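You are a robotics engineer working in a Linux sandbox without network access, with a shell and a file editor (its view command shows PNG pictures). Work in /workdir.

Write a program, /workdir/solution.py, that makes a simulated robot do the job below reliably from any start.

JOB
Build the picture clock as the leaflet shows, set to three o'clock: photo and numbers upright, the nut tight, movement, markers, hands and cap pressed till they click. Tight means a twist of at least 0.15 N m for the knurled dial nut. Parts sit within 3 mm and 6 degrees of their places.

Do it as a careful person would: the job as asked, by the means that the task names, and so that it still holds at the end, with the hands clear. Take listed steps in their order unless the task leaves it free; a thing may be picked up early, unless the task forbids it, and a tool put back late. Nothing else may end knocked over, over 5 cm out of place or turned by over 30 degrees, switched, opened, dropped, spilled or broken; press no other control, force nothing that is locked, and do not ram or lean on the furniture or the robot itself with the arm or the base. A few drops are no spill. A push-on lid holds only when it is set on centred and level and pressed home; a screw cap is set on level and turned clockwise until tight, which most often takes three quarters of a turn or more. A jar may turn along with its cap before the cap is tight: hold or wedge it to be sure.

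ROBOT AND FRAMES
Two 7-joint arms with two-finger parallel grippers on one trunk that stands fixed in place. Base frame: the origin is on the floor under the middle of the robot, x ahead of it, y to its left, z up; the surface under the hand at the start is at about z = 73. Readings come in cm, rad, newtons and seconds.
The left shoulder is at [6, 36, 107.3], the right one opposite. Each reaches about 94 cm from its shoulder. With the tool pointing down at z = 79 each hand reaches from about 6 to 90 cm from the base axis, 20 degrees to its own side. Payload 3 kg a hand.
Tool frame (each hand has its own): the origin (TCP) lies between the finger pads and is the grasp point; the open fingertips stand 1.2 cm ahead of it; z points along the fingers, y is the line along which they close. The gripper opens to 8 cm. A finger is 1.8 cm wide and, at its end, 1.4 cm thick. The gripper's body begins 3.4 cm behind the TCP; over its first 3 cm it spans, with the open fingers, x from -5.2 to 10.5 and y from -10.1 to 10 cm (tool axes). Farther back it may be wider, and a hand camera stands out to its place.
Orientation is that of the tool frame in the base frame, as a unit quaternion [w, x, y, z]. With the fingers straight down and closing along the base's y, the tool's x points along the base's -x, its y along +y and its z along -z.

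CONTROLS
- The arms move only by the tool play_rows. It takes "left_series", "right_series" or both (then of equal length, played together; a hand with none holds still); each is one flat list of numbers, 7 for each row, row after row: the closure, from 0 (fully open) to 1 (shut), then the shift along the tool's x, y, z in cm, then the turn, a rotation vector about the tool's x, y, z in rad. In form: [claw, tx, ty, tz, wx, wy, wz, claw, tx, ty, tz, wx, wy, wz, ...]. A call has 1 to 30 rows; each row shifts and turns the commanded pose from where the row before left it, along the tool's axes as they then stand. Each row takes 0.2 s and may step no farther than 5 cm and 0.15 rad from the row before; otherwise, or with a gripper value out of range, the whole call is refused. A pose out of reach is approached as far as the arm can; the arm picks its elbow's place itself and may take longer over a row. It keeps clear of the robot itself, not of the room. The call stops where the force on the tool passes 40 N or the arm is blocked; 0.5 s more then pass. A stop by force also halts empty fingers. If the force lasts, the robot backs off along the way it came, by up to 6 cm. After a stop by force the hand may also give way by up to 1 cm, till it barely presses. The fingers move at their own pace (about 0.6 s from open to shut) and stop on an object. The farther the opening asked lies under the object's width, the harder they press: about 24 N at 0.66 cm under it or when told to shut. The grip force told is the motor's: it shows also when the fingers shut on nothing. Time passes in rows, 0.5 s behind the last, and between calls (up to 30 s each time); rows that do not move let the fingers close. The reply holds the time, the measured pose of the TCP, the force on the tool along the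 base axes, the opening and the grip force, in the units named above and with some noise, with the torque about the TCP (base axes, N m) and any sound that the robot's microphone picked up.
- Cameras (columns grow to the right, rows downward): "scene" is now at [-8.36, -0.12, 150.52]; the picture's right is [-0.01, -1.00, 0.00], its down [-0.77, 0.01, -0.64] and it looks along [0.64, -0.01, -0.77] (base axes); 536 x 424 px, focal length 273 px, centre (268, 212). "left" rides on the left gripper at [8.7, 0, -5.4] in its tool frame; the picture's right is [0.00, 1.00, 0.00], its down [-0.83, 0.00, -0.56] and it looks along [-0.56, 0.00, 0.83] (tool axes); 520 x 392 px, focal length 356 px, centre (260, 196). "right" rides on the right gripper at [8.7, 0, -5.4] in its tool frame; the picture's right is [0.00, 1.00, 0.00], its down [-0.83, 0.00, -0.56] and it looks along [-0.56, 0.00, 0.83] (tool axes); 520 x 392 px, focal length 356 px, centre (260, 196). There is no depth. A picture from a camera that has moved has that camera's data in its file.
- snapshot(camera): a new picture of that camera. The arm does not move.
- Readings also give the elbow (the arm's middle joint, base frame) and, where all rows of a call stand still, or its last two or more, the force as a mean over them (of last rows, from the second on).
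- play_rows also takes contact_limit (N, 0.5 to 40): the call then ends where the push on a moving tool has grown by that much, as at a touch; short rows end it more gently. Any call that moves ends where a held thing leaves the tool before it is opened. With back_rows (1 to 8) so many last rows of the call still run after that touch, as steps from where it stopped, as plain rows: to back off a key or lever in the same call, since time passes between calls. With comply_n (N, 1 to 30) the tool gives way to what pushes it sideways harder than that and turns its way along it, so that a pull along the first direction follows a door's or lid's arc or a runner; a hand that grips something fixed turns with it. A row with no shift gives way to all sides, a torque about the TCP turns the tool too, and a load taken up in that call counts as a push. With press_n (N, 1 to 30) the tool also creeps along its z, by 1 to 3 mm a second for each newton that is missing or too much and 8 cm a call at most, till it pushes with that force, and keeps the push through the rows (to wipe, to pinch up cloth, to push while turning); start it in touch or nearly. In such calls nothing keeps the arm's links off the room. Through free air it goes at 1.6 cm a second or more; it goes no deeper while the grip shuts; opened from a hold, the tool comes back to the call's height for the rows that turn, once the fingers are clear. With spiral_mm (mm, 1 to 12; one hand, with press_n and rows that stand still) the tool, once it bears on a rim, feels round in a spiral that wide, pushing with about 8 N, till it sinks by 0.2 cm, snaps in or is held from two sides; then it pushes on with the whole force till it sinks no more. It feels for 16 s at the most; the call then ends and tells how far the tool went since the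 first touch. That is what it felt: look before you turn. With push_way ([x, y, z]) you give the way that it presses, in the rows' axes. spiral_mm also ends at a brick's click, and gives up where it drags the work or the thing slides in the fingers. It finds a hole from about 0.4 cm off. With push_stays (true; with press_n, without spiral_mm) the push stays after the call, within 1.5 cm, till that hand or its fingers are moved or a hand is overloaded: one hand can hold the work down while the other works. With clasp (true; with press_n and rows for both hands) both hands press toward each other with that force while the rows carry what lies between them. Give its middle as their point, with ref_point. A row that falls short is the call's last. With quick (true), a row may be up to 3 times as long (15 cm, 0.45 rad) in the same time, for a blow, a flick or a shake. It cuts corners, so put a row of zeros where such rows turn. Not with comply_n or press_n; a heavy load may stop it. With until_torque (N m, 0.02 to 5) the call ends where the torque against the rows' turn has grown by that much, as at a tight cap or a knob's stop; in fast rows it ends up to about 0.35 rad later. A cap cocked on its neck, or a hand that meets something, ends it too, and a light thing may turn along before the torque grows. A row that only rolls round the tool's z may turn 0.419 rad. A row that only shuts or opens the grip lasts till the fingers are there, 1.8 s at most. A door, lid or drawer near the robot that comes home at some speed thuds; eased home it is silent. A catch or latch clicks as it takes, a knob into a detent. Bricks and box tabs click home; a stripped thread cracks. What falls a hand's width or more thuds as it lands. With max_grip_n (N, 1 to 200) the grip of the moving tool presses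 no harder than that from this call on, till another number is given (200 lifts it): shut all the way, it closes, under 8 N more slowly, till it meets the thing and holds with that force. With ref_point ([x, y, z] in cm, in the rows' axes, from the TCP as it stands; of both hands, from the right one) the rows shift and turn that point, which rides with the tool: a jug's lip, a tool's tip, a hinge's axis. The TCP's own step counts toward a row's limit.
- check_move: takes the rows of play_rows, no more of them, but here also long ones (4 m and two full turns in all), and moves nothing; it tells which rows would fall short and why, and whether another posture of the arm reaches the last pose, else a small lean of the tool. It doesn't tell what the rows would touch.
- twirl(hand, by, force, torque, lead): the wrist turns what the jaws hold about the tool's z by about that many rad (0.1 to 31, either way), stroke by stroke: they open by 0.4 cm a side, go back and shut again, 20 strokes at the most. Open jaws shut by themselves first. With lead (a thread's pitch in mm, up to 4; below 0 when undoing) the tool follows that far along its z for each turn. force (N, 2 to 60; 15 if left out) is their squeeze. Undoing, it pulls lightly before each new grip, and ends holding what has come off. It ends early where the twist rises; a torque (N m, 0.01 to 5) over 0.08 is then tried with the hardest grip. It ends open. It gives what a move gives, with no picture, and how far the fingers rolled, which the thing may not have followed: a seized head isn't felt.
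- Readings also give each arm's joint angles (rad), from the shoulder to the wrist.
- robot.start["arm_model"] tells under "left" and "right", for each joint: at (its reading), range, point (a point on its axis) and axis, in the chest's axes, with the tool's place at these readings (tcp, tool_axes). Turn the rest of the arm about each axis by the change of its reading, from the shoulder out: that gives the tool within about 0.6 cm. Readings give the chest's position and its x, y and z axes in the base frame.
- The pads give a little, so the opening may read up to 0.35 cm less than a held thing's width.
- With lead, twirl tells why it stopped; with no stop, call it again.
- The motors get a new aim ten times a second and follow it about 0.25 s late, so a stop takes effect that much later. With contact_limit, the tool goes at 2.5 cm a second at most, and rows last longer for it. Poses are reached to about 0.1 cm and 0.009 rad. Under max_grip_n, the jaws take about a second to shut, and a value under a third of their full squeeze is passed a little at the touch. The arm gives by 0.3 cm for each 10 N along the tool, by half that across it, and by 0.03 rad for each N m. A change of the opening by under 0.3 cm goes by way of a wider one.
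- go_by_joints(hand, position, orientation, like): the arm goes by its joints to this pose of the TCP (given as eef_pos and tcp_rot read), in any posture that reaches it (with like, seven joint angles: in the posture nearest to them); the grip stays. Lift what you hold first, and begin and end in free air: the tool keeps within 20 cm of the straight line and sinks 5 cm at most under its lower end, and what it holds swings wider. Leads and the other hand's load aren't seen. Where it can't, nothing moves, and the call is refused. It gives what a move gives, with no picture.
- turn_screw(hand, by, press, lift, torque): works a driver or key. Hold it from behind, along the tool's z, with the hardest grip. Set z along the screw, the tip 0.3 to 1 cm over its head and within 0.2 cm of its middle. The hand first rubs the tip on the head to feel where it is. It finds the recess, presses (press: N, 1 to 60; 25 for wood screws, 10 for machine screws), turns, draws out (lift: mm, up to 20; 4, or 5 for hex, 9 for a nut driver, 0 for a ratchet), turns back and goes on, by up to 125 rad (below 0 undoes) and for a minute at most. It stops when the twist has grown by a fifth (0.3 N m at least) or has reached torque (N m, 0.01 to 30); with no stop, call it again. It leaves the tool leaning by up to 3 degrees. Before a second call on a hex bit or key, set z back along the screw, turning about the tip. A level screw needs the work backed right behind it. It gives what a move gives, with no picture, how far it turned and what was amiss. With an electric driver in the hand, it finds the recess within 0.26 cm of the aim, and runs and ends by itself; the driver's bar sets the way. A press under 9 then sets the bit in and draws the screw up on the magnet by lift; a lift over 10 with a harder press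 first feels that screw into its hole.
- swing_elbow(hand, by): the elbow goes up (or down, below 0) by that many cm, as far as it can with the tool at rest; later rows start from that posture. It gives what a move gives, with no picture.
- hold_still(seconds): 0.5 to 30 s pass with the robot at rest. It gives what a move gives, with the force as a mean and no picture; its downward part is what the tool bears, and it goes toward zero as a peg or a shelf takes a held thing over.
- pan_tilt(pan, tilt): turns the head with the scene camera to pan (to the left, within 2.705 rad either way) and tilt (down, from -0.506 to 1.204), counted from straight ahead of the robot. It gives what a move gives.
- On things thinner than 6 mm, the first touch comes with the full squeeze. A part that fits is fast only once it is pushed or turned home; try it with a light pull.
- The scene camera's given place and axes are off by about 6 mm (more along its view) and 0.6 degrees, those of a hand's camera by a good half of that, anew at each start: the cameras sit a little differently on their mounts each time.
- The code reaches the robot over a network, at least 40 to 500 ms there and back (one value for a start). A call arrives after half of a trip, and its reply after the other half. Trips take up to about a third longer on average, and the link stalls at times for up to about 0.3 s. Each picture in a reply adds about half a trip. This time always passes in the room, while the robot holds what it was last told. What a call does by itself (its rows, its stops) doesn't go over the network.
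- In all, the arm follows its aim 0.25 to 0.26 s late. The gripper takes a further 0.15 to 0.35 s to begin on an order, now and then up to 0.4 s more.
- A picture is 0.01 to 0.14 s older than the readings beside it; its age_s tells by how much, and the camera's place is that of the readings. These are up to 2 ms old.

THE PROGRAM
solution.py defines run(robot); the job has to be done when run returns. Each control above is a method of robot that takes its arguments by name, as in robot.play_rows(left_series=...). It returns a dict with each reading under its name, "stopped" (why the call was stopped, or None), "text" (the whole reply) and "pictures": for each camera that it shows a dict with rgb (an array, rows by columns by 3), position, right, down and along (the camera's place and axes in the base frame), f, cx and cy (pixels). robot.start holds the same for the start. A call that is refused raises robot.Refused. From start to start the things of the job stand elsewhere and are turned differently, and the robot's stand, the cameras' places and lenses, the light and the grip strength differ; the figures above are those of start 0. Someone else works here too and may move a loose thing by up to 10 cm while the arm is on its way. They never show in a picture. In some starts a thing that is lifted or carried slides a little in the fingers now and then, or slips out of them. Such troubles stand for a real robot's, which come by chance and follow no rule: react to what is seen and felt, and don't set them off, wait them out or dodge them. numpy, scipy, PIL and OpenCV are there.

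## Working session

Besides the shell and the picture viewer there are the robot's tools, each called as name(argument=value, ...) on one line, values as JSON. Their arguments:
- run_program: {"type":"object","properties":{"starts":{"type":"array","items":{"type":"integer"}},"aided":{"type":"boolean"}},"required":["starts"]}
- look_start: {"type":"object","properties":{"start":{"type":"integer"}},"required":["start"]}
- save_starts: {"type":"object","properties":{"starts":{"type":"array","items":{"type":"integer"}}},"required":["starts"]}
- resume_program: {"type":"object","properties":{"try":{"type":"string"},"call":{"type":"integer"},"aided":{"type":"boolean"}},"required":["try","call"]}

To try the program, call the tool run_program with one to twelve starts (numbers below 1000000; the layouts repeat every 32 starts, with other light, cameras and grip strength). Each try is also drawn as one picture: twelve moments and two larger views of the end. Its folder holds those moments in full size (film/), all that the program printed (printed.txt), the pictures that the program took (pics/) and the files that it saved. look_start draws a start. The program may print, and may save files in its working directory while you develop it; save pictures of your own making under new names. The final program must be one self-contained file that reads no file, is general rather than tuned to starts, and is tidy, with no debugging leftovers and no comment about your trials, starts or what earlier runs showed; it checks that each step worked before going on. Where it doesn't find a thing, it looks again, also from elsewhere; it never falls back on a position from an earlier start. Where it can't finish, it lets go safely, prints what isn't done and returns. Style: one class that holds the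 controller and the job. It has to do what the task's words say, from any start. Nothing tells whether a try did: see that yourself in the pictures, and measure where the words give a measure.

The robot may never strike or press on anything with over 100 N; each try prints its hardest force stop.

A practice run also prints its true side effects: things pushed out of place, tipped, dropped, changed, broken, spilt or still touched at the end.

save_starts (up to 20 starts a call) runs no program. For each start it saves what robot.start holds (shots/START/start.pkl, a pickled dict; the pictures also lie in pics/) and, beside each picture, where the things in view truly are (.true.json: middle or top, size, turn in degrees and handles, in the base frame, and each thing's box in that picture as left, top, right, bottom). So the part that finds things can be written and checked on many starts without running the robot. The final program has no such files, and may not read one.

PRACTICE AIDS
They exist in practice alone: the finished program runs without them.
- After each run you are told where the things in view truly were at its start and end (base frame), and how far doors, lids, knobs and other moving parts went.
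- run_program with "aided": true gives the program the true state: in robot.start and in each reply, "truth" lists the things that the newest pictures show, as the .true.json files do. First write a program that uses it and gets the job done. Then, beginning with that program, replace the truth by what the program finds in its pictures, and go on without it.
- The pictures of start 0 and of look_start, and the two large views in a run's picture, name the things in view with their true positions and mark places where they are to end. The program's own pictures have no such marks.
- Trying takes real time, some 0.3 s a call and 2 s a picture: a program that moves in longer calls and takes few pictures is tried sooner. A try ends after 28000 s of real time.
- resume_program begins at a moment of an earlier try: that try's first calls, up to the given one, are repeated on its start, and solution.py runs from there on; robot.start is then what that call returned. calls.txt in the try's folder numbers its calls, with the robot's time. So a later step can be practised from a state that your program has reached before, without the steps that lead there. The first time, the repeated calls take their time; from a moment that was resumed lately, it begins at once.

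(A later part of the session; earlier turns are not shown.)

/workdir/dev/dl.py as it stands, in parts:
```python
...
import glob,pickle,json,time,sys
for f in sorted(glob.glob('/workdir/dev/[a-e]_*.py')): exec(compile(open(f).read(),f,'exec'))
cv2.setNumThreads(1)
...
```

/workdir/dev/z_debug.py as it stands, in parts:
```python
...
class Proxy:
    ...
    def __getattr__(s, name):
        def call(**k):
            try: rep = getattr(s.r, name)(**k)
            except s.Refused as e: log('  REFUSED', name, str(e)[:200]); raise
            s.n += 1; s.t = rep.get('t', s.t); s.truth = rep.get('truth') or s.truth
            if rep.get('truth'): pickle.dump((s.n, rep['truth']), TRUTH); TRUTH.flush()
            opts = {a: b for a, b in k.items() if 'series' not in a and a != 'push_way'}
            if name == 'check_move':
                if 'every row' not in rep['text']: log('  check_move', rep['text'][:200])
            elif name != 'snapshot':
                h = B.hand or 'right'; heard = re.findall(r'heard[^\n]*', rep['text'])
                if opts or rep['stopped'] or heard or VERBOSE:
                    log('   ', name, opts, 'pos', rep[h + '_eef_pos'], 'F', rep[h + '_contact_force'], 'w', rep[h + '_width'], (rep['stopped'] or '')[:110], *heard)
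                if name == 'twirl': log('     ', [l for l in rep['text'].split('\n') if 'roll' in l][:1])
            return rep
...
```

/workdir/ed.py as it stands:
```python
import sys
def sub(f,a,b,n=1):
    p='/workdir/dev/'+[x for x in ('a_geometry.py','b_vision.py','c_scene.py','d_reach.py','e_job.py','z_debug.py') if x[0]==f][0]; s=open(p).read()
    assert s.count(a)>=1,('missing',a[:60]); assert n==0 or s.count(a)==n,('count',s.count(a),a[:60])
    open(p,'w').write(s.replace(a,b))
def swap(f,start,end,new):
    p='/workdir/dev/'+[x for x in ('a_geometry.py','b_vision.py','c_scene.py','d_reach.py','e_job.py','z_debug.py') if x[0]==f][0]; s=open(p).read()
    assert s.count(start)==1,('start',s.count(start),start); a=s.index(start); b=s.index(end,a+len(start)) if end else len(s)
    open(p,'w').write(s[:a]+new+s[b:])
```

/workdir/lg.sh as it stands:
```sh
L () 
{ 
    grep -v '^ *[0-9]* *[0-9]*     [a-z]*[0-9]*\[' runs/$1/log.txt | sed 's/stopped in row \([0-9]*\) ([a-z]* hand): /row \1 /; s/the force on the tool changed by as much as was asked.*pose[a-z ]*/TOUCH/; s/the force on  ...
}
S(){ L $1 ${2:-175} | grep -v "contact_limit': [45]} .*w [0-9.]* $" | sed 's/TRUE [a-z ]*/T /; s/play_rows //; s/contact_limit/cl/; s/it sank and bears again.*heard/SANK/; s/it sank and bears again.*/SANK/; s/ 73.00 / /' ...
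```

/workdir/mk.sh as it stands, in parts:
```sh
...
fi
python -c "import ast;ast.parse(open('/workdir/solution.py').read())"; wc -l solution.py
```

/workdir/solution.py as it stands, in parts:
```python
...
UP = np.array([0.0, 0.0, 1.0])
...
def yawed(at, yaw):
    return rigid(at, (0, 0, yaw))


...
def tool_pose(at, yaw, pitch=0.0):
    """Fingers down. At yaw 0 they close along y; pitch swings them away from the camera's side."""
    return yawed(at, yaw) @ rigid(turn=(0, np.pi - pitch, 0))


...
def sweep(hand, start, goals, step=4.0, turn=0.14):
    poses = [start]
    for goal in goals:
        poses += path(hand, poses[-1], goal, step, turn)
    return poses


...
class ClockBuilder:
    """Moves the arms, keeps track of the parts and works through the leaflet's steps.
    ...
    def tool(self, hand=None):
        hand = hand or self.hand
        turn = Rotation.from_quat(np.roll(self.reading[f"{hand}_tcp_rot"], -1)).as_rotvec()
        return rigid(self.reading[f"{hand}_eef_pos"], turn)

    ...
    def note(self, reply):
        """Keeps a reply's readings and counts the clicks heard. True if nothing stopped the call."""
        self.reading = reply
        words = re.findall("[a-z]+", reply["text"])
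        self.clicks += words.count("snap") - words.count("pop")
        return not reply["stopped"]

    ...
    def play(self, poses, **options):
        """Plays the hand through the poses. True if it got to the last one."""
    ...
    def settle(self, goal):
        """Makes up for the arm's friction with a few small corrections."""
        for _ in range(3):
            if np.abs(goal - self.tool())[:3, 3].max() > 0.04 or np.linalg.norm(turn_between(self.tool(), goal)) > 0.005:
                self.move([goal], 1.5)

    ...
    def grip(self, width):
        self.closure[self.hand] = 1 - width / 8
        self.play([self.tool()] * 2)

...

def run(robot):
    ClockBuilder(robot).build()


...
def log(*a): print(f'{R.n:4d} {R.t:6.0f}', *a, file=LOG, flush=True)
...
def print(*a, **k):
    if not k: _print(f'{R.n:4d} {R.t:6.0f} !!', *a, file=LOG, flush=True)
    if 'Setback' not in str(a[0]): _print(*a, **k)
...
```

run_program(starts=[83,76,72,88], aided=true)

```text
start 83: the program ran to its end; ended at 1111 s after 620 calls; force stops 0; side effects: none; picture: runs/024_start83/film.png
truly, at the start (base frame, cm): square clock case middle [66.7, -5.8, 74.8], turned -91.0 degrees; lake photo dial middle [70.5, -32.2, 73.7], turned -21.0 degrees; clock movement middle [36.1, -16.4, 76.1], turned -105.0 degrees; knurled dial nut middle [63.0, -49.2, 73.4], turned 114.0 degrees; number twelve tile middle [49.7, 0.2, 73.8], turned 66.0 degrees; number three tile middle [48.5, 16.2, 73.8], turned 17.0 degrees; number six tile middle [51.1, 34.9, 73.8], turned -5.0 degrees; number nine tile middle [75.4, 13.2, 73.8], turned 15.0 degrees; round hour stud middle [73.6, 21.7, 73.8], turned -89.0 degrees; round hour stud middle [85.6, 16.1, 73.8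], turned 113.0 degrees; round hour stud middle [80.7, 30.7, 73.8], turned -103.0 degrees; round hour stud middle [79.1, 39.9, 73.8], turned 137.0 degrees; round hour stud middle [50.0, 6.6, 73.8], turned 41.0 degrees; round hour stud middle [77.0, 8.2, 73.8], turned -96.0 degrees; short hour hand middle [50.9, -11.7, 73.4], turned 55.0 degrees; long minute hand middle [55.7, -24.7, 73.4], turned 179.0 degrees
truly, at the end (base frame, cm): square clock case middle [66.5, -5.9, 74.8], turned -92.0 degrees; lake photo dial middle [65.2, -5.9, 76.0], turned -92.0 degrees; clock movement middle [64.5, -5.8, 76.7], turned -92.0 degrees; knurled dial nut middle [65.2, -5.9, 77.1], turned 126.0 degrees; number twelve tile middle [73.0, -6.2, 76.7], turned -93.0 degrees; number three tile middle [64.9, -13.7, 76.7], turned -92.0 degrees; number six tile middle [57.4, -5.6, 76.7], turned -92.0 degrees; number nine tile middle [65.5, 1.9, 76.7], turned -92.0 degrees; round hour stud middle [73.2, -1.7, 76.7], turned -4.0 degrees; round hour stud middle [60.4, -13.5, 76.7], turned 120.0 degrees; round hour stud middle [61.0, 2.1, 76.7], turned -34.0 degrees; round hour stud middle [57.6, -1.1, 76.7], turned 177.0 degrees; round hour stud middle [72.8, -10.7, 76.7], turned -137.0 degrees; round hour stud middle [69.4, -13.8, 76.7], turned 26.0 degrees; round hour stud middle [57.2, -10.0, 76.7], turned 95.0 degrees; round hour stud middle [70.0, 1.7, 76.7], turned -85.0 degrees
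The clock is built and set to three o'clock.

start 76: the program ran to its end; ended at 1244 s after 642 calls; force stops 0; side effects: none; picture: runs/024_start76/film.png
truly, at the start (base frame, cm): square clock case middle [68.4, -15.7, 74.8], turned -90.0 degrees; lake photo dial middle [57.2, -35.2, 73.7], turned -23.0 degrees; clock movement middle [59.5, -48.5, 76.1], turned 129.0 degrees; knurled dial nut middle [75.1, -30.4, 73.4], turned -69.0 degrees; number twelve tile middle [43.9, 10.0, 73.8], turned -117.0 degrees; number three tile middle [46.7, -7.6, 73.8], turned -97.0 degrees; number six tile middle [46.6, -16.1, 73.8], turned -86.0 degrees; number nine tile middle [60.4, 10.2, 74.7], turned -90.0 degrees; round hour stud middle [77.2, 13.3, 73.8], turned 161.0 degrees; round hour stud middle [78.3, 7.2, 73.8], turned -66.0 degrees; round hour stud middle [77.2, -2.6, 73.8], turned 91.0 degrees; round hour stud middle [71.1, 23.2, 73.8], turned 177.0 degrees; round hour stud middle [61.8, 21.9, 73.8], turned 123.0 degrees; round hour stud middle [50.0, 8.2, 73.8], turned 108.0 degrees; round hour stud middle [51.2, -9.2, 73.8], turned 95.0 degrees; round hour stud middle [81.2, -0.2, 73.8], turned -70.0 degrees
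truly, at the end (base frame, cm): square clock case middle [67.8, -16.4, 74.8], turned -91.0 degrees; lake photo dial middle [66.5, -16.4, 76.0], turned -91.0 degrees; clock movement middle [65.9, -16.4, 76.7], turned -91.0 degrees; knurled dial nut middle [66.6, -16.4, 77.1], turned -130.0 degrees; number twelve tile middle [74.4, -16.5, 76.7], turned -91.0 degrees; number three tile middle [66.4, -24.2, 76.7], turned -90.0 degrees; number six tile middle [58.8, -16.3, 76.7], turned -91.0 degrees; number nine tile middle [66.7, -8.6, 76.7], turned -92.0 degrees; round hour stud middle [62.2, -8.5, 76.7], turned 174.0 degrees; round hour stud middle [58.8, -11.8, 76.7], turned -155.0 degrees; round hour stud middle [74.4, -12.0, 76.7], turned 136.0 degrees; round hour stud middle [70.9, -24.3, 76.7], turned 161.0 degrees; round hour stud middle [61.9, -24.1, 76.7], turned 78.0 degrees; round hour stud middle [58.7, -20.8, 76.7], turned 137.0 degrees; round hour stud middle [74.3, -21.0, 76.7], turned 90.0 degrees; round hour stud middle [71.2, -8.7, 76.7], turned -42.0 degrees
The clock is built and set to three o'clock.

start 72: the program ran to its end; ended at 884 s after 286 calls; force stops 6, the hardest at 46 N; side effects: none; picture: runs/024_start72/film.png
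truly, at the start (base frame, cm): square clock case middle [69.3, -3.0, 74.8], turned -90.0 degrees; lake photo dial middle [69.6, -27.7, 73.7], turned -29.0 degrees; clock movement middle [86.4, -36.9, 76.1], turned -166.0 degrees; knurled dial nut middle [66.4, -39.6, 73.4], turned -76.0 degrees; number twelve tile middle [52.1, 3.4, 73.8], turned 160.0 degrees; number three tile middle [75.6, 28.5, 73.9], turned -113.0 degrees; number six tile middle [52.7, 24.6, 73.8], turned -88.0 degrees; number nine tile middle [78.1, 18.2, 73.8], turned 99.0 degrees; round hour stud middle [77.9, 10.2, 73.8], turned -93.0 degrees; round hour stud middle [81.1, 28.9, 73.8], turned 25.0 degrees; round hour stud middle [61.3, 35.1, 73.8], turned 54.0 degrees; round hour stud middle [54.0, 14.3, 73.8], turned -91.0 degrees; round hour stud middle [85.5, 33.5, 73.8], turned 127.0 degrees; round hour stud middle [70.3, 39.5, 73.8], turned -150.0 degrees; short hour hand middle [47.2, -14.2, 73.4], turned -142.0 degrees; long minute hand middle [48.4, -33.1, 73.4], turned -123.0 degrees
truly, at the end (base frame, cm): square clock case middle [44.3, -0.1, 75.8], turned -53.0 degrees; lake photo dial middle [43.2, -1.0, 76.9], turned -53.0 degrees; clock movement middle [42.5, -1.4, 77.5], turned -53.0 degrees; knurled dial nut middle [43.1, -1.0, 78.0], turned -31.0 degrees; number six tile middle [52.7, 24.6, 73.8], turned -88.0 degrees; short hour hand middle [47.2, -14.2, 73.4], turned -142.0 degrees; long minute hand middle [48.4, -33.1, 73.4], turned -123.0 degrees; domed center cap middle [79.1, -17.3, 73.6], turned 150.0 degrees; marker rack middle [66.0, 22.5, 73.8], turned -90.0 degrees; candle cup middle [57.0, 39.5, 74.7], turned -90.0 degrees
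Gave up on nut: it failed too often. Not done: nut, tile 9, tile 6, tile 3, tile 12, stud 1, stud 2, stud 3, stud 4, stud 5, stud 6, stud 7, stud 8, hour hand, minute hand, cap.
The hands could not be parked.

start 88: the program ran to its end; ended at 1535 s after 736 calls; force stops 0; side effects: none; picture: runs/024_start88/film.png
truly, at the start (base frame, cm): square clock case middle [66.7, -5.0, 74.8], turned -92.0 degrees; lake photo dial middle [40.1, -2.4, 73.7], turned -174.0 degrees; clock movement middle [55.2, -27.1, 76.1], turned 148.0 degrees; knurled dial nut middle [69.0, -30.8, 73.4], turned 135.0 degrees; number twelve tile middle [76.8, 14.8, 73.8], turned 144.0 degrees; number three tile middle [66.6, 30.6, 74.7], turned -90.0 degrees; number six tile middle [77.5, 27.7, 73.8], turned -146.0 degrees; number nine tile middle [82.7, 34.3, 73.8], turned -55.0 degrees; round hour stud middle [49.9, 12.2, 73.8], turned 177.0 degrees; round hour stud middle [55.4, 14.4, 74.7], turned -90.0 degrees; round hour stud middle [50.5, 7.6, 73.8], turned -174.0 degrees; round hour stud middle [56.2, 38.4, 73.8], turned 38.0 degrees; round hour stud middle [61.1, 35.9, 73.8], turned -3.0 degrees; round hour stud middle [78.0, 8.6, 73.8], turned -47.0 degrees; short hour hand middle [75.7, -37.4, 73.4], turned 158.0 degrees; long minute hand middle [76.6, -23.8, 73.4], turned -171.0 degrees
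truly, at the end (base frame, cm): square clock case middle [66.4, -5.1, 74.8], turned -92.0 degrees; lake photo dial middle [65.1, -5.1, 76.0], turned -92.0 degrees; clock movement middle [64.4, -5.0, 76.7], turned -93.0 degrees; knurled dial nut middle [65.1, -5.1, 77.1], turned -55.0 degrees; number twelve tile middle [72.9, -5.4, 76.7], turned -94.0 degrees; number three tile middle [64.8, -12.9, 76.7], turned -92.0 degrees; number six tile middle [57.3, -4.8, 76.7], turned -93.0 degrees; number nine tile middle [65.5, 2.7, 76.7], turned -93.0 degrees; round hour stud middle [73.1, -0.9, 76.7], turned 172.0 degrees; round hour stud middle [72.8, -9.9, 76.7], turned 77.0 degrees; round hour stud middle [57.2, -9.3, 76.7], turned -26.0 degrees; round hour stud middle [60.3, -12.7, 76.7], turned 125.0 degrees; round hour stud middle [69.3, -13.1, 76.7], turned -77.0 degrees; short hour hand middle [75.7, -37.4, 73.4], turned 158.0 degrees; long minute hand middle [76.6, -23.8, 73.4], turned -171.0 degrees; domed center cap middle [66.1, -20.8, 73.6], turned 12.0 degrees
Gave up on stud 7: its part is not to be found within reach. Not done: stud 7, stud 8, hour hand, minute hand, cap.
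```

```bash
cd /workdir; . lg.sh; S 024_start72 210 | sed -n '/STEP nut/,$p' | cut -c1-210 | head -70
```

```text
 124    208 STEP nut real 208 cpu 51
 125    208   choose nut[66.41 -39.54 h-1.2 l0.0] m0.66 right final cost 0.1 open 3.8 [66.41 -39.54 74.40 y14 p-0] -> [67.97 -3.05 78.10 y45 p-0]
 129    217   inspect True nut[66.34 -39.61 h-1.2 l0.0] m0.75 d[-0.07 -0.06  0.  ] r[0. 0. 0.] T [66.4, -39.6, 73.4] y-76.0 t0
 138    229   picked w 2.46 elbow [31.83, -37.36, 127.57] [-0.04, 0.661, -0.019, 1.977, 0.03, 0.504, -0.323]
 140    233   fits 0.76 d[-0.1   0.01 -0.02] r[-0.02  0.    0.  ] 0.68 d[-0.05  0.01 -0.06] r[-0.23  0.24 -0.23] 0.54
 140    233   hold d[-0.1   0.01 -0.02] r[-0.02  0.    0.  ] agr 0.32->0.76 mid [67.81 -3.13 84.19] [67.82 -3.13 83.79 h30.4 l0.3] T [67.8, -3.1, 84.2] y-44.0 t0
 140    233   case [67.95 -3.04 h-90.0 l0.0] d[-0.02  0.01  0.  ] r agr 0.71
 144    238   fits 0.82 d[-0.  0.  0.] r[-0.01  0.1   0.01] 0.74 d[ 0.  0. -0.] r[-0.13  0.21  0.05] 0.47
 144    238   hold d[-0.  0.  0.] r[-0.01  0.1   0.01] agr 0.81->0.82 mid [67.96 -3.06 80.84] [67.95 -3.06 80.44 h29.9 l0.6] T [68.0, -3.0, 80.9] y-45.0 t1
 144    238   case [67.93 -3.05 h-90.0 l0.0] d[-0.02 -0.01  0.  ] r agr 0.86
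 148    245     {'cl': 3} pos [67.96, -3.05, 78.63] F [-0.7, -1.5, 0.2] w 2.46 row 15 TOUCH
 148    245   home True [-0.06 0.07 4.27 h120.3 l0.3] seat [0.00 0.00 3.70 h0.0 l0.0]
 154    307     twirl {'hand': 'right', 'by': 15, 'force': 25, 'torque': 0.25, 'lead': 0.2} pos [67.93, -3.05, 77.93] F [0.0, -0.8, 0.1] w 3.9 
 154    307       ['fingers rolled: 14.992']
 159    371     twirl {'hand': 'right', 'by': 15, 'force': 25, 'torque': 0.25, 'lead': 0.2} pos [67.85, -3.05, 78.01] F [0.0, -0.5, 0.0] w 3.99 
 159    371       ['fingers rolled: 14.992']
 164    439     twirl {'hand': 'right', 'by': 15, 'force': 25, 'torque': 0.25, 'lead': 0.2} pos [67.8, -3.13, 78.16] F [0.1, -0.6, -0.1] w 3.99 
 164    439       ['fingers rolled: 14.992']
 168    510     twirl {'hand': 'right', 'by': 15, 'force': 25, 'torque': 0.25, 'lead': 0.2} pos [67.95, -3.21, 78.15] F [-0.4, 0.1, -0.8] w 3.93 
 168    510       ['fingers rolled: 14.992']
 171    577     twirl {'hand': 'right', 'by': 15, 'force': 25, 'torque': 0.25, 'lead': 0.2} pos [67.92, -3.14, 78.23] F [0.2, 1.0, 0.0] w 3.97 
 171    577       ['fingers rolled: 11.17']
 174    648     twirl {'hand': 'right', 'by': 15, 'force': 25, 'torque': 0.25, 'lead': 0.2} pos [67.91, -3.16, 78.3] F [-0.1, -0.4, 0.2] w 3.89 
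 174    648       ['fingers rolled: 14.992']
 174    648 !! Setback: the nut would not tighten
 174    648 FREE
 175    650 STEP nut real 526 cpu 55
 176    650   choose cap[79.08 -17.28 h-1.5 l0.0] m0.65 right aside cost 2.5 open 2.8 [79.23 -17.14 74.53 y43 p-11] -> [43.26 -0.81 74.53 y73 p-11]
 180    660   inspect True cap[79.09 -17.31 h-1.5 l0.0] m0.75 d[ 0.01 -0.03  0.  ] r[0. 0. 0.] T [79.1, -17.3, 73.6] y150.0 t0
 181    662 STEP nut real 536 cpu 59
 183    669     go_by_joints {'hand': 'right', 'position': [40.0, -37.0, 108.0], 'orientation': [6.123233995736766e-17, 0.0, 1.0, 0.0], 'like': [-0.029403288204005115, 0, 0, 2.3, 0, 1, 0]} pos [39.94, -37.0, 10
 184    672     go_by_joints {'hand': 'left', 'position': [62.0, 16.0, 102.0], 'orientation': [6.054476678419262e-17, 0.14943813247359922, 0.9887710779360424, -9.15044653021757e-18], 'like': [0.3430239404207034
 185    672   choose stud[85.65 33.58 h-3.0 l0.0] m0.58 left aside cost 3.1 open 2.8 [85.25 33.60 75.43 y-3 p-11] -> [42.86 -0.78 75.43 y-33 p-11]
 189    679   inspect True stud[85.59 33.60 h-3.0 l0.0] m0.69 d[-0.07  0.02  0.  ] r[0. 0. 0.] T [85.5, 33.5, 73.8] y127.0 t0
 190    681 STEP nut real 549 cpu 62
 191    681   choose stud[53.97 14.29 h2.1 l0.0] m0.58 left aside cost 1.4 open 2.8 [53.97 14.29 75.28 y-118 p-0] -> [43.20 -1.00 75.28 y-118 p-0]
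 195    690   inspect True stud[53.94 14.28 h2.1 l0.0] m0.73 d[-0.02 -0.01  0.  ] r[0. 0. 0.] T [54.0, 14.3, 73.8] y-91.0 t0
 196    692 STEP nut real 557 cpu 64
 197    692   choose stud[46.71 7.39 h0.9 l0.0] m0.57 left aside cost 1.4 open 2.8 [46.71 7.39 75.28 y-119 p-0] -> [43.20 -1.00 75.28 y-119 p-0]
 201    700   inspect True stud[46.74 7.36 h0.9 l0.0] m0.73 d[ 0.03 -0.02  0.  ] r[0. 0. 0.] T [46.8, 7.4, 73.8] y41.0 t0
 202    702 STEP nut real 564 cpu 67
 203    702   choose stud[48.62 17.71 h-4.3 l0.0] m0.57 left aside cost 1.4 open 2.8 [48.62 17.71 75.28 y-4 p-0] -> [43.20 -1.00 75.28 y-34 p-0]
 207    711   inspect None stud[48.73 17.77 h-4.3 l0.0] m0.03 d[0.11 0.06 0.  ] r[0. 0. 0.] T [41.8, 21.2, 73.8] y85.0 t180
 207    711 !! Setback: the part is not where it was
 207    711 FREE
 208    713 STEP nut real 572 cpu 69
 208    713   search [48.73 17.77 74.25]
 214    720     new ['stud[41.79 21.23 74.67 h179.8 l180.0] m0.48'] gone []
 215    720   choose stud[61.34 35.06 h-0.5 l0.0] m0.56 left aside cost 2.6 open 2.8 [61.34 35.06 75.28 y-91 p-0] -> [43.20 -1.00 75.28 y-121 p-0]
 219    733   inspect True stud[61.30 35.05 h-0.5 l0.0] m0.66 d[-0.04 -0.01  0.  ] r[0. 0. 0.] T [61.3, 35.1, 73.8] y54.0 t0
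 220    735 STEP nut real 592 cpu 77
 221    735   choose stud[77.95 10.26 h-2.3 l0.0] m0.55 left aside cost 2.2 open 2.8 [77.38 10.44 75.28 y-17 p-0] -> [42.79 -0.56 75.28 y-47 p-0]
 225    748   inspect True stud[77.90 10.27 h-2.3 l0.0] m0.75 d[-0.06  0.01  0.  ] r[0. 0. 0.] T [77.9, 10.2, 73.8] y-93.0 t0
 226    751 STEP nut real 606 cpu 84
 227    751   choose stud[81.14 28.89 h-2.8 l0.0] m0.51 left aside cost 1.4 open 2.8 [81.14 28.89 75.28 y-3 p-0] -> [43.20 -1.00 75.28 y-33 p-0]
 231    762   inspect True stud[81.15 28.92 h-2.8 l0.0] m0.74 d[0.01 0.03 0.  ] r[0. 0. 0.] T [81.1, 28.9, 73.8] y25.0 t0
 232    764 STEP nut real 619 cpu 90
 233    764   choose stud[41.79 21.23 74.67 h179.8 l180.0] m0.48 left aside cost 8.8 open 2.8 [41.79 21.23 74.63 y-105 p-28] -> [43.19 -0.96 74.60 y-75 p47]
 237    793   inspect True stud[41.80 21.21 74.67 h179.8 l180.0] m0.54 d[ 0.01 -0.03  0.  ] r[0. 0. 0.] T [41.8, 21.2, 73.8] y85.0 t180
 238    795 STEP nut real 655 cpu 112
 238    795   search [79.  -3.6]
 240    806     go_by_joints {'hand': 'left', 'position': [40.0, 37.0, 108.0], 'orientation': [6.123233995736766e-17, 0.0, 1.0, 0.0], 'like': [-0.029403288204005115, 0, 0, 2.3, 0, 1, 0]} pos [40.01, 36.97, 108.
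 241    809     go_by_joints {'hand': 'right', 'position': [62.0, -16.0, 102.0], 'orientation': [6.054476678419262e-17, -0.14943813247359922, 0.9887710779360424, 9.15044653021757e-18], 'like': [0.34302394042070
 245    813   check_move right hand would fall short: row 1, 2 (row 1: the arm is stretched; short by 0.4 cm and 0.07 rad; another posture of the arm reaches the last pose)
 248    815     new ['cap[77.67 6.95 77.40 h177.9 l90.0] m0.49', 'nut[67.86 -3.22 76.70 h-3.9 l0.0] m0.62'] gone []
 250    825     go_by_joints {'hand': 'right', 'position': [40.0, -37.0, 108.0], 'orientation': [6.123233995736766e-17, 0.0, 1.0, 0.0], 'like': [-0.029403288204005115, 0, 0, 2.3, 0, 1, 0]} pos [39.99, -36.97, 1
 251    828     go_by_joints {'hand': 'left', 'position': [62.0, 16.0, 102.0], 'orientation': [6.054476678419262e-17, 0.14943813247359922, 0.9887710779360424, -9.15044653021757e-18], 'like': [0.3430239404207034
 252    828   choose nut[67.86 -3.22 76.70 h-3.9 l0.0] m0.62 left final cost 0.1 open 3.8 [67.86 -3.22 78.10 y-124 p-0] -> [67.93 -3.05 78.10 y-90 p-0]
 256    836   inspect True nut[67.88 -3.14 76.70 h-3.9 l0.0] m0.78 d[0.02 0.09 0.  ] r[0. 0. 0.] T [67.9, -3.2, 77.1] y-66.0 t0
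 265    849   picked w 2.44 elbow [33.26, 23.19, 119.83] [0.367, 0.932, 0.262, 1.37, -0.272, 0.876, -1.457]
```

View /workdir/runs/024_start83/film.png

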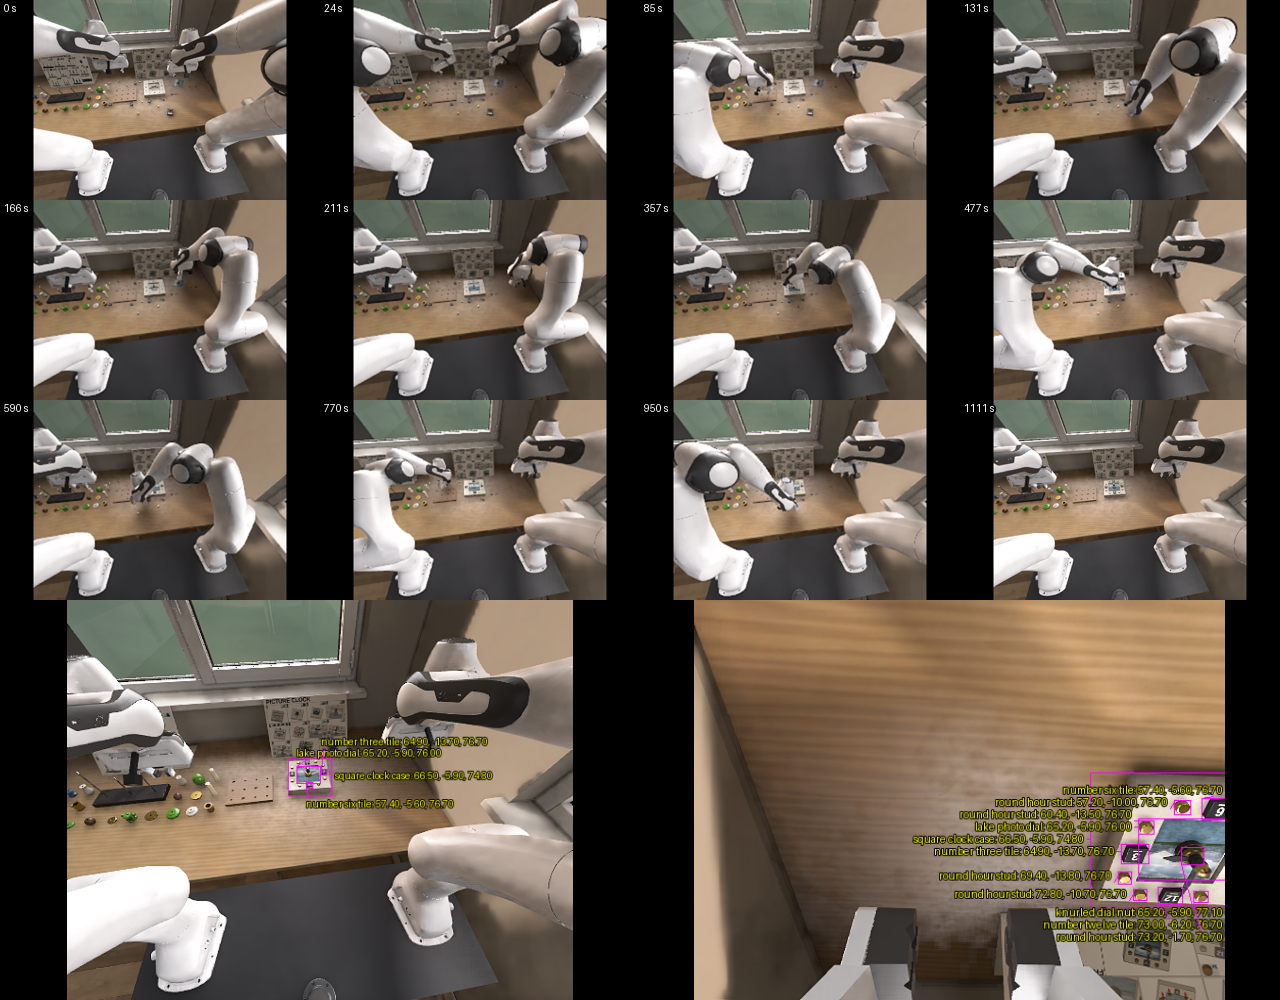

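```bash
cd /workdir; grep -h -A1 "twirl" runs/02[14]_start*/log.txt runs/01[89]_start*/log.txt | grep -v "^--" | sed "s/{'hand.*'lead': 0.2}//" | cut -c1-230 | paste - - | sed 's/ \+/ /g' | cut -c1-230; . lg.sh;  S 024_start72 210 | sed -n '/^ 265 /,$p' | cut -c1-200 | head -24
```

```text
 152 354 twirl pos [68.97, -16.08, 78.05] F [-0.3, -0.6, -0.6] w 3.88 	 152 354 ['fingers rolled: 14.992']
 156 414 twirl pos [68.82, -16.07, 77.94] F [0.3, -0.2, -0.2] w 3.88 	 156 414 ['fingers rolled: 14.992']
 161 462 twirl pos [68.72, -16.12, 78.07] F [-0.2, -0.8, 0.1] w 3.88 the twist at the wrist rose to the torque asked for	 161 462 ['fingers rolled: 8.151']
 155 325 twirl pos [67.9, -3.46, 77.93] F [0.2, 1.0, 0.3] w 3.88 	 155 325 ['fingers rolled: 14.992']
 160 387 twirl pos [67.96, -3.46, 78.01] F [0.8, 0.8, -0.2] w 3.84 	 160 387 ['fingers rolled: 14.992']
 163 434 twirl pos [68.08, -3.44, 78.12] F [0.0, 0.7, 0.2] w 3.91 the twist at the wrist rose to the torque asked for	 163 434 ['fingers rolled: 8.151']
 181 328 twirl pos [65.47, -5.0, 78.03] F [0.5, 0.3, 0.0] w 4.04 	 181 328 ['fingers rolled: 14.992']
 186 392 twirl pos [65.39, -5.03, 77.97] F [0.4, -0.4, 0.1] w 4.0 	 186 392 ['fingers rolled: 14.992']
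 191 440 twirl pos [65.19, -4.99, 78.09] F [0.2, 0.6, 0.1] w 3.9 the twist at the wrist rose to the torque asked for	 191 440 ['fingers rolled: 7.871']
 154 307 twirl pos [67.93, -3.05, 77.93] F [0.0, -0.8, 0.1] w 3.9 	 154 307 ['fingers rolled: 14.992']
 159 371 twirl pos [67.85, -3.05, 78.01] F [0.0, -0.5, 0.0] w 3.99 	 159 371 ['fingers rolled: 14.992']
 164 439 twirl pos [67.8, -3.13, 78.16] F [0.1, -0.6, -0.1] w 3.99 	 164 439 ['fingers rolled: 14.992']
 168 510 twirl pos [67.95, -3.21, 78.15] F [-0.4, 0.1, -0.8] w 3.93 	 168 510 ['fingers rolled: 14.992']
 171 577 twirl pos [67.92, -3.14, 78.23] F [0.2, 1.0, 0.0] w 3.97 	 171 577 ['fingers rolled: 11.17']
 174 648 twirl pos [67.91, -3.16, 78.3] F [-0.1, -0.4, 0.2] w 3.89 	 174 648 ['fingers rolled: 14.992']
 159 336 twirl pos [66.98, -16.05, 77.92] F [0.3, -0.3, -0.9] w 3.88 	 159 336 ['fingers rolled: 14.992']
 163 398 twirl pos [66.93, -16.17, 78.01] F [-0.2, -0.3, 0.1] w 3.87 	 163 398 ['fingers rolled: 14.992']
 168 449 twirl pos [66.98, -16.26, 78.13] F [-0.1, -0.9, 1.1] w 3.88 the twist at the wrist rose to the torque asked for	 168 449 ['fingers rolled: 8.866']
 152 297 twirl pos [65.35, -5.79, 78.04] F [0.2, -0.9, -0.3] w 3.87 	 152 297 ['fingers rolled: 14.992']
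 157 357 twirl pos [65.37, -5.93, 77.92] F [-0.2, 0.3, 0.3] w 3.9 	 157 357 ['fingers rolled: 14.992']
 162 404 twirl pos [65.3, -5.93, 78.1] F [-0.3, -0.5, -0.2] w 3.88 the twist at the wrist rose to the torque asked for	 162 404 ['fingers rolled: 8.151']
 165 366 twirl pos [65.43, -5.05, 78.05] F [0.6, 0.1, -0.2] w 3.89 	 165 366 ['fingers rolled: 14.992']
 170 426 twirl pos [65.4, -5.2, 78.0] F [-0.2, 0.2, -0.1] w 3.98 	 170 426 ['fingers rolled: 14.992']
 175 485 twirl pos [65.43, -5.29, 78.15] F [-0.5, 0.0, -0.9] w 3.99 the twist at the wrist rose to the torque asked for	 175 485 ['fingers rolled: 11.345']
 136 316 twirl {'hand': 'right', 'by': 12.6, 'force': 25, 'torque': 0.25, 'lead': 1} pos [66.91, -3.3, 78.17] F [0.3, 0.5, -0.2] w 3.91 	 136 316 ['fingers rolled: 12.601']
 139 373 twirl {'hand': 'right', 'by': 12.6, 'force': 25, 'torque': 0.25, 'lead': 1} pos [66.88, -3.32, 78.29] F [0.1, -0.1, 0.4] w 3.87 	 139 373 ['fingers rolled: 12.601']
 142 429 twirl {'hand': 'right', 'by': 12.6, 'force': 25, 'torque': 0.25, 'lead': 1} pos [66.88, -3.31, 78.21] F [-0.8, -0.2, 0.7] w 3.86 	 142 429 ['fingers rolled: 12.601']
 145 504 twirl {'hand': 'right', 'by': 12.6, 'force': 25, 'torque': 0.25, 'lead': 1} pos [66.78, -3.22, 78.73] F [0.3, 0.3, 0.0] w 1.06 the grip shut on nothing	 145 504 ['fingers rolled: 7.383']
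 149 577 twirl {'hand': 'right', 'by': 12.6, 'force': 25, 'torque': 0.25, 'lead': 1} pos [66.57, -3.38, 78.74] F [0.3, -0.9, 0.3] w 1.87 	 149 577 ['fingers rolled: 12.601']
 153 640 twirl {'hand': 'right', 'by': 12.6, 'force': 25, 'torque': 0.25, 'lead': 1} pos [66.47, -3.59, 78.71] F [0.0, 0.6, -0.6] w 1.88 	 153 640 ['fingers rolled: 12.392']
 157 649 twirl {'hand': 'right', 'by': 12.6, 'force': 25, 'torque': 0.25, 'lead': 1} pos [66.71, -3.19, 78.73] F [0.7, -0.9, 0.3] w 1.61 the force on the tool passed its limit at 40 N (the readings are from after the stop);	 157 6
 161 724 twirl {'hand': 'right', 'by': 12.6, 'force': 25, 'torque': 0.25, 'lead': 1} pos [66.44, -3.54, 78.72] F [1.2, 0.2, -0.8] w 1.85 	 161 724 ['fingers rolled: 12.601']
 129 297 twirl pos [66.52, -3.34, 77.92] F [-1.4, 0.3, 0.0] w 3.9 	 129 297 ['fingers rolled: 14.992']
 134 362 twirl pos [66.52, -3.42, 77.94] F [-0.1, 0.1, -0.1] w 3.9 	 134 362 ['fingers rolled: 14.992']
 139 432 twirl pos [66.51, -3.33, 78.11] F [0.2, 0.3, -0.3] w 3.83 the twist at the wrist rose to the torque asked for	 139 432 ['fingers rolled: 10.21']
 167 282 twirl pos [67.93, -3.14, 78.04] F [0.0, 0.6, 0.7] w 3.9 	 167 282 ['fingers rolled: 14.992']
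 171 341 twirl pos [68.02, -3.1, 77.96] F [0.4, 0.6, -0.9] w 3.85 	 171 341 ['fingers rolled: 14.992']
 176 390 twirl pos [67.96, -3.13, 78.14] F [-1.4, -0.2, -0.1] w 3.87 the twist at the wrist rose to the torque asked for	 176 390 ['fingers rolled: 8.674']
 135 290 twirl pos [63.13, -2.75, 78.09] F [-0.9, 0.4, -0.1] w 3.9 	 135 290 ['fingers rolled: 14.992']
 138 351 twirl pos [63.16, -2.86, 77.95] F [0.4, -0.6, -0.7] w 3.88 	 138 351 ['fingers rolled: 14.992']
 142 407 twirl pos [63.15, -2.84, 78.1] F [1.0, 0.4, 0.1] w 3.96 the twist at the wrist rose to the torque asked for	 142 407 ['fingers rolled: 7.959']
 392 670 twirl pos [65.28, -13.28, 77.94] F [-0.6, 0.4, 0.6] w 3.88 	 392 670 ['fingers rolled: 14.992']
 395 730 twirl pos [65.27, -13.28, 77.93] F [-0.7, -0.1, 0.1] w 3.89 	 395 730 ['fingers rolled: 14.992']
 400 779 twirl pos [65.32, -13.31, 78.08] F [0.4, -0.1, 0.1] w 3.89 the twist at the wrist rose to the torque asked for	 400 779 ['fingers rolled: 8.151']
 312 559 twirl pos [68.99, -15.79, 77.98] F [0.0, 0.0, -0.6] w 3.91 	 312 559 ['fingers rolled: 14.992']
 317 620 twirl pos [68.94, -15.75, 77.98] F [0.3, 0.6, 0.4] w 3.91 	 317 620 ['fingers rolled: 14.992']
 322 669 twirl pos [69.02, -15.79, 78.17] F [-0.2, 0.4, -0.1] w 3.89 the twist at the wrist rose to the torque asked for	 322 669 ['fingers rolled: 8.151']
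 265    849   picked w 2.44 elbow [33.26, 23.19, 119.83] [0.367, 0.932, 0.262, 1.37, -0.272, 0.876, -1.457]
 267    852   fits 0.67 d[0.03 0.02 0.  ] r[-0.01  0.47  0.02] 0.61 d[ 0.08  0.03 -0.03] r[-0.12  1.15 -0.48] 0.36
 267    852   hold d[0.03 0.02 0.  ] r[-0.01  0.47  0.02] agr 0.62->0.67 mid [68.   -2.99 84.28] [68.00 -2.99 83.88 h29.9 l0.6] T [68.0, -3.1, 84.2] y-32.0 t0
 269    854   case [67.93 -3.05 h-90.0 l0.0] d[0. 0. 0.] r[0. 0. 0. agr 0.09
 269    854 !! Setback: the case is not where it was
 269    854 FREE
 270    857   lay [43.20 -1.00 73.01 h30.1 l0.3]
 271    860     {} pos [43.52, -1.34, 79.01] F [0.0, -0.8, -5.4] w 2.44 row 14 FORCE40
 271    860 !! Setback: the arm was stopped: row 14 FORCE40
 271    860 FREE
 272    862   lay [43.20 -1.00 73.03 h30.2 l1.3]
 273    863     {} pos [43.18, -1.16, 79.01] F [-1.0, 0.4, -6.9] w 2.44 row 4 FORCE40
 273    863 !! Setback: the arm was stopped: row 4 FORCE40
 273    863 FREE
 274    865   lay [43.20 -1.00 73.02 h30.1 l1.1]
 275    867     {} pos [43.53, -1.37, 78.96] F [0.3, 0.3, -4.6] w 2.45 row 5 the force on the tool passed its limit at 46 N (the readings are from after the 
 275    867 !! Setback: the arm was stopped: row 5 the force on the tool passed its limit at 46 N (the readings are from after the stop); the commanded pose is now the measured one
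 275    867 !! Gave up on nut: it failed too often. Not done: nut, tile 9, tile 6, tile 3, tile 12, stud 1, stud 2, stud 3, stud 4, stud 5, stud 6, stud 7, stud 8, hour hand, minute hand, cap.
 275    867 FREE
 276    868   lay [43.20 -1.00 73.05 h30.3 l2.3]
 277    870 !! Setback: the arm fell short
 277    870 FREE
 278    872   lay [43.20 -1.00 73.04 h30.2 l1.9]
 279    874     {} pos [43.23, -1.14, 78.89] F [0.2, -0.2, -7.6] w 2.47 row 3 FORCE40
```

```bash
cd /workdir; cat > mkexp.py <<'E'
import sys,glob
s=''.join(open(f).read() for f in sorted(glob.glob('/workdir/dev/[a-e]_*.py')))
s=s[:s.index('def run(robot):')].replace("#DBG","")
open('/workdir/solution.py','w').write(s+"def log(*a): pass\ndp=true_near=log\n"+sys.stdin.read())
E
python mkexp.py <<'E'
def run(robot):
    B=ClockBuilder(robot); B.closure['right']=1-3.6/8
    B.note(robot.hold_still(seconds=0.5))
    def show(t):
        r=B.reading; print(t, r['t'], r['right_eef_pos'], 'F', r['right_contact_force'], 'T', r['right_wrist_torque'], r['right_width'], r['right_grasp_force'], r['stopped'])
    yaw=np.radians(45); axis=np.array([67.9,-3.1,76.7])
    T=B.tool(); yaw=np.arctan2(-T[0,1],T[1,1]); show('start'); print(np.degrees(yaw))
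    yaw=np.radians(45)
    for z in (1.6,1.45,1.3):
        B.grip(3.6); B.settle(tool_pose(axis+z*UP,yaw)); B.grip(0); show(f'grip {z}')
        for k in range(3):
            B.play(sweep('right',B.tool(),[B.tool()@yawed((0,0,0),0.15)],1,0.05), until_torque=0.3); show('  turn')
        B.grip(3.6)
'''
E
sed -i '$d' solution.py; python -c "import ast;ast.parse(open('/workdir/solution.py').read())"
```

```text
(no output)
```

resume_program(try="024_start72", call=164)

```text
start 72: the program ran to its end; ended at 473 s after 26 calls; force stops 0; side effects: none; picture: runs/025_start72/film.png
truly, at the start (base frame, cm): square clock case middle [69.3, -3.0, 74.8], turned -90.0 degrees; lake photo dial middle [69.6, -27.7, 73.7], turned -29.0 degrees; clock movement middle [86.4, -36.9, 76.1], turned -166.0 degrees; knurled dial nut middle [66.4, -39.6, 73.4], turned -76.0 degrees; number twelve tile middle [52.1, 3.4, 73.8], turned 160.0 degrees; number three tile middle [75.6, 28.5, 73.9], turned -113.0 degrees; number six tile middle [52.7, 24.6, 73.8], turned -88.0 degrees; number nine tile middle [78.1, 18.2, 73.8], turned 99.0 degrees; round hour stud middle [77.9, 10.2, 73.8], turned -93.0 degrees; round hour stud middle [81.1, 28.9, 73.8], turned 25.0 degrees; round hour stud middle [61.3, 35.1, 73.8], turned 54.0 degrees; round hour stud middle [54.0, 14.3, 73.8], turned -91.0 degrees; round hour stud middle [85.5, 33.5, 73.8], turned 127.0 degrees; round hour stud middle [70.3, 39.5, 73.8], turned -150.0 degrees; short hour hand middle [47.2, -14.2, 73.4], turned -142.0 degrees; long minute hand middle [48.4, -33.1, 73.4], turned -123.0 degrees
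truly, at the end (base frame, cm): square clock case middle [69.3, -3.0, 74.8], turned -91.0 degrees; lake photo dial middle [68.0, -3.0, 76.0], turned -91.0 degrees; clock movement middle [67.3, -3.0, 76.7], turned -91.0 degrees; knurled dial nut middle [68.0, -3.0, 77.1], turned -64.0 degrees; number twelve tile middle [52.1, 3.4, 73.8], turned 160.0 degrees; number three tile middle [75.6, 28.5, 73.9], turned -113.0 degrees; number six tile middle [52.7, 24.6, 73.8], turned -88.0 degrees; number nine tile middle [78.1, 18.2, 73.8], turned 99.0 degrees; round hour stud middle [77.9, 10.2, 73.8], turned -93.0 degrees; round hour stud middle [81.1, 28.9, 73.8], turned 25.0 degrees; round hour stud middle [61.3, 35.1, 73.8], turned 54.0 degrees; round hour stud middle [54.0, 14.3, 73.8], turned -91.0 degrees; round hour stud middle [85.5, 33.5, 73.8], turned 127.0 degrees; round hour stud middle [70.3, 39.5, 73.8], turned -150.0 degrees; short hour hand middle [47.2, -14.2, 73.4], turned -142.0 degrees; long minute hand middle [48.4, -33.1, 73.4], turned -123.0 degrees
start 436.7 [67.93, -2.99, 78.38] F [0.1, -0.1, 0.1] T [0.03, 0.03, 0.0] 3.88 0.1 None
-64.67565401826403
grip 1.6 445.2 [67.88, -3.09, 78.35] F [-0.8, 1.1, 0.8] T [0.01, -0.02, 0.01] 2.46 34.5 None
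  turn 447.6 [67.85, -3.13, 78.34] F [-0.2, 1.5, -0.1] T [0.04, -0.01, -0.06] 2.44 35.2 stopped in row 4 (right hand): the torque grew by the amount asked; the commanded pose is now the measured one
  turn 448.6 [67.85, -3.13, 78.34] F [-0.1, 0.8, 0.1] T [-0.02, 0.06, -0.06] 2.44 34.6 stopped in row 3 (right hand): the torque grew by the amount asked; the commanded pose is now the measured one
  turn 449.7 [67.85, -3.12, 78.34] F [0.4, 0.1, -0.1] T [-0.02, 0.01, -0.05] 2.44 35.5 stopped in row 3 (right hand): the torque grew by the amount asked; the commanded pose is now the measured one
grip 1.45 456.5 [67.94, -3.08, 78.16] F [-0.4, -0.6, 0.9] T [-0.03, 0.0, -0.02] 2.4 35.2 None
  turn 459.2 [67.91, -3.08, 78.16] F [-0.6, -0.8, 0.6] T [0.0, -0.02, 0.02] 2.45 35.0 stopped in row 4 (right hand): the torque grew by the amount asked; the commanded pose is now the measured one
  turn 460.3 [67.91, -3.08, 78.16] F [0.4, 0.3, 0.8] T [-0.01, -0.03, -0.07] 2.46 35.5 stopped in row 3 (right hand): the torque grew by the amount asked; the commanded pose is now the measured one
  turn 461.3 [67.92, -3.07, 78.16] F [0.0, 0.0, 0.9] T [-0.01, -0.02, -0.09] 2.46 35.1 stopped in row 3 (right hand): the torque grew by the amount asked; the commanded pose is now the measured one
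grip 1.3 466.2 [67.92, -3.13, 78.02] F [0.1, 0.4, 0.5] T [-0.06, 0.01, 0.0] 2.45 35.1 None
  turn 468.5 [67.91, -3.08, 78.05] F [-0.7, 0.2, 2.2] T [-0.06, 0.0, 0.27] 2.43 35.2 None
  turn 469.9 [67.93, -3.06, 78.06] F [-0.4, -0.1, 3.0] T [0.09, 0.0, 0.21] 2.46 35.2 None
  turn 471.4 [67.9, -3.06, 78.06] F [0.2, -0.9, 3.2] T [-0.01, -0.02, 0.1] 2.46 35.2 None
```

```bash
cd /workdir; sed -i "s/grep -v \"contact_limit': \[45\]} .\*w \[0-9.\]\* \$\"/grep -v \"contact_limit': [45]} .*w [0-9.]* \$\" | grep -v 'go_by_joints.*w [0-9.]* \$'/" lg.sh; python - <<'E'
from ed import *
sub('z',"if 'series' not in a and a != 'push_way'}","if 'series' not in a and a not in ('push_way', 'hand', 'position', 'orientation', 'like')}")
E
cat lg.sh | tail -1; . lg.sh; grep -c . runs/024_start88/log.txt; grep -n "Setback\|SURVEY\|search\|new \[\|swing" runs/024_start{88,83,76}/log.txt | cut -c1-260;  S 024_start88 210 | grep -v go_by | sed -n '/STEP stud 7/,$p' | head -50
```

```text
S(){ L $1 ${2:-175} | grep -v "contact_limit': [45]} .*w [0-9.]* $" | grep -v 'go_by_joints.*w [0-9.]* $' | sed 's/TRUE [a-z ]*/T /; s/play_rows //; s/contact_limit/cl/; s/it sank and bears again.*heard/SANK/; s/it sank and bears again.*/SANK/; s/ 73.00 / /'; }
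389
runs/024_start88/log.txt:1:   0      0 SURVEY
runs/024_start88/log.txt:177: 320    724 !! Setback: the part is not where it was
runs/024_start88/log.txt:180: 321    727   search [56.34 38.38 74.25]
runs/024_start88/log.txt:182: 329    740     new ['stud[56.24 38.41 73.00 h1.7 l0.0] m0.68'] gone []
runs/024_start88/log.txt:204: 367    804 !! Setback: the fingers did not get the part
runs/024_start88/log.txt:207: 368    806   search [56.26 38.41 74.25]
runs/024_start88/log.txt:209: 376    824     new ['stud[56.28 38.40 73.00 h-0.5 l0.0] m0.65'] gone []
runs/024_start88/log.txt:230: 409    878 !! Setback: the part is not where it was
runs/024_start88/log.txt:233: 410    880   search [61.07 35.95 74.25]
runs/024_start88/log.txt:234: 416    888     new ['stud[65.51 38.76 73.77 h30.9 l90.0] m0.65'] gone []
runs/024_start88/log.txt:260: 459    965 !! Setback: the fingers did not get the part
runs/024_start88/log.txt:263: 460    967   search [56.3  38.47 74.25]
runs/024_start88/log.txt:265: 468    982     new ['stud[56.21 38.38 73.00 h1.0 l0.0] m0.65'] gone []
runs/024_start88/log.txt:314: 553   1148   search [41.37  1.79 73.97]
runs/024_start88/log.txt:315: 559   1156     new ['stud[43.01 1.09 73.34 h146.0 l63.0] m0.65'] gone []
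runs/024_start88/log.txt:349: 618   1273   search [76.4 -5. ]
runs/024_start88/log.txt:350: 624   1294     new [] gone []
runs/024_start88/log.txt:351: 624   1294   search [32.6 45.2]
runs/024_start88/log.txt:355: 635   1317     new [] gone []
runs/024_start88/log.txt:356: 635   1317   search [32.6 15.2]
runs/024_start88/log.txt:359: 645   1339     new [] gone []
runs/024_start88/log.txt:360: 645   1339   search [32.4 -3.8]
runs/024_start88/log.txt:362: 653   1357     new [] gone []
runs/024_start88/log.txt:363: 653   1357 SURVEY
runs/024_start88/log.txt:371: 697   1412   search [76.  -5.8]
runs/024_start88/log.txt:374: 705   1455     new [] gone []
runs/024_start88/log.txt:375: 705   1455   search [32.4 41.6]
runs/024_start88/log.txt:379: 716   1479     new [] gone []
runs/024_start88/log.txt:380: 716   1479   search [32.4 10. ]
runs/024_start88/log.txt:383: 726   1501     new [] gone []
runs/024_start88/log.txt:384: 726   1501   search [32.4 -6. ]
runs/024_start88/log.txt:386: 734   1516     new [] gone []
runs/024_start83/log.txt:1:   0      0 SURVEY
runs/024_start83/log.txt:287: 477    891 !! Setback: the part slipped out of the fingers
runs/024_start83/log.txt:290: 478    892   search [70.2  15.6  80.62]
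runs/024_start83/log.txt:291: 484    900     new ['stud[75.21 23.20 73.34 h-114.7 l63.0] m0.66'] gone []
runs/024_start76/log.txt:1:   0      0 SURVEY
 609   1239 STEP stud 7 real 965 cpu 150
 613   1264   choose cap[66.11 -20.74 h3.5 l0.0] m0.55 right aside cost 1.3 open 2.8 [66.11 -20.74 74.38 y78 p-0] -> [42.40 1.00 74.38 y48 p-0]
 617   1271   inspect True cap[66.03 -20.75 h3.5 l0.0] m0.76 d[-0.07 -0.01  0.  ] r[0. 0. 0.] T [66.1, -20.8, 73.6] y12.0 t0
 618   1273 STEP stud 7 real 997 cpu 167
 618   1273   search [76.4 -5. ]
 624   1294     new [] gone []
 624   1294   search [32.6 45.2]
 635   1317     new [] gone []
 635   1317   search [32.6 15.2]
 645   1339     new [] gone []
 645   1339   search [32.4 -3.8]
 653   1357     new [] gone []
 653   1357 SURVEY
 697   1412   case [65.13 -5.06 h-92.4 l0.0] rack [61.02 22.53 73.00 h-90.1 l0.0] cpu 50
 697   1412   search [76.  -5.8]
 705   1455     new [] gone []
 705   1455   search [32.4 41.6]
 716   1479     new [] gone []
 716   1479   search [32.4 10. ]
 726   1501     new [] gone []
 726   1501   search [32.4 -6. ]
 734   1516     new [] gone []
 734   1516 !! Gave up on stud 7: its part is not to be found within reach. Not done: stud 7, stud 8, hour hand, minute hand, cap.
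 736   1535 END real 1225 cpu 281
```

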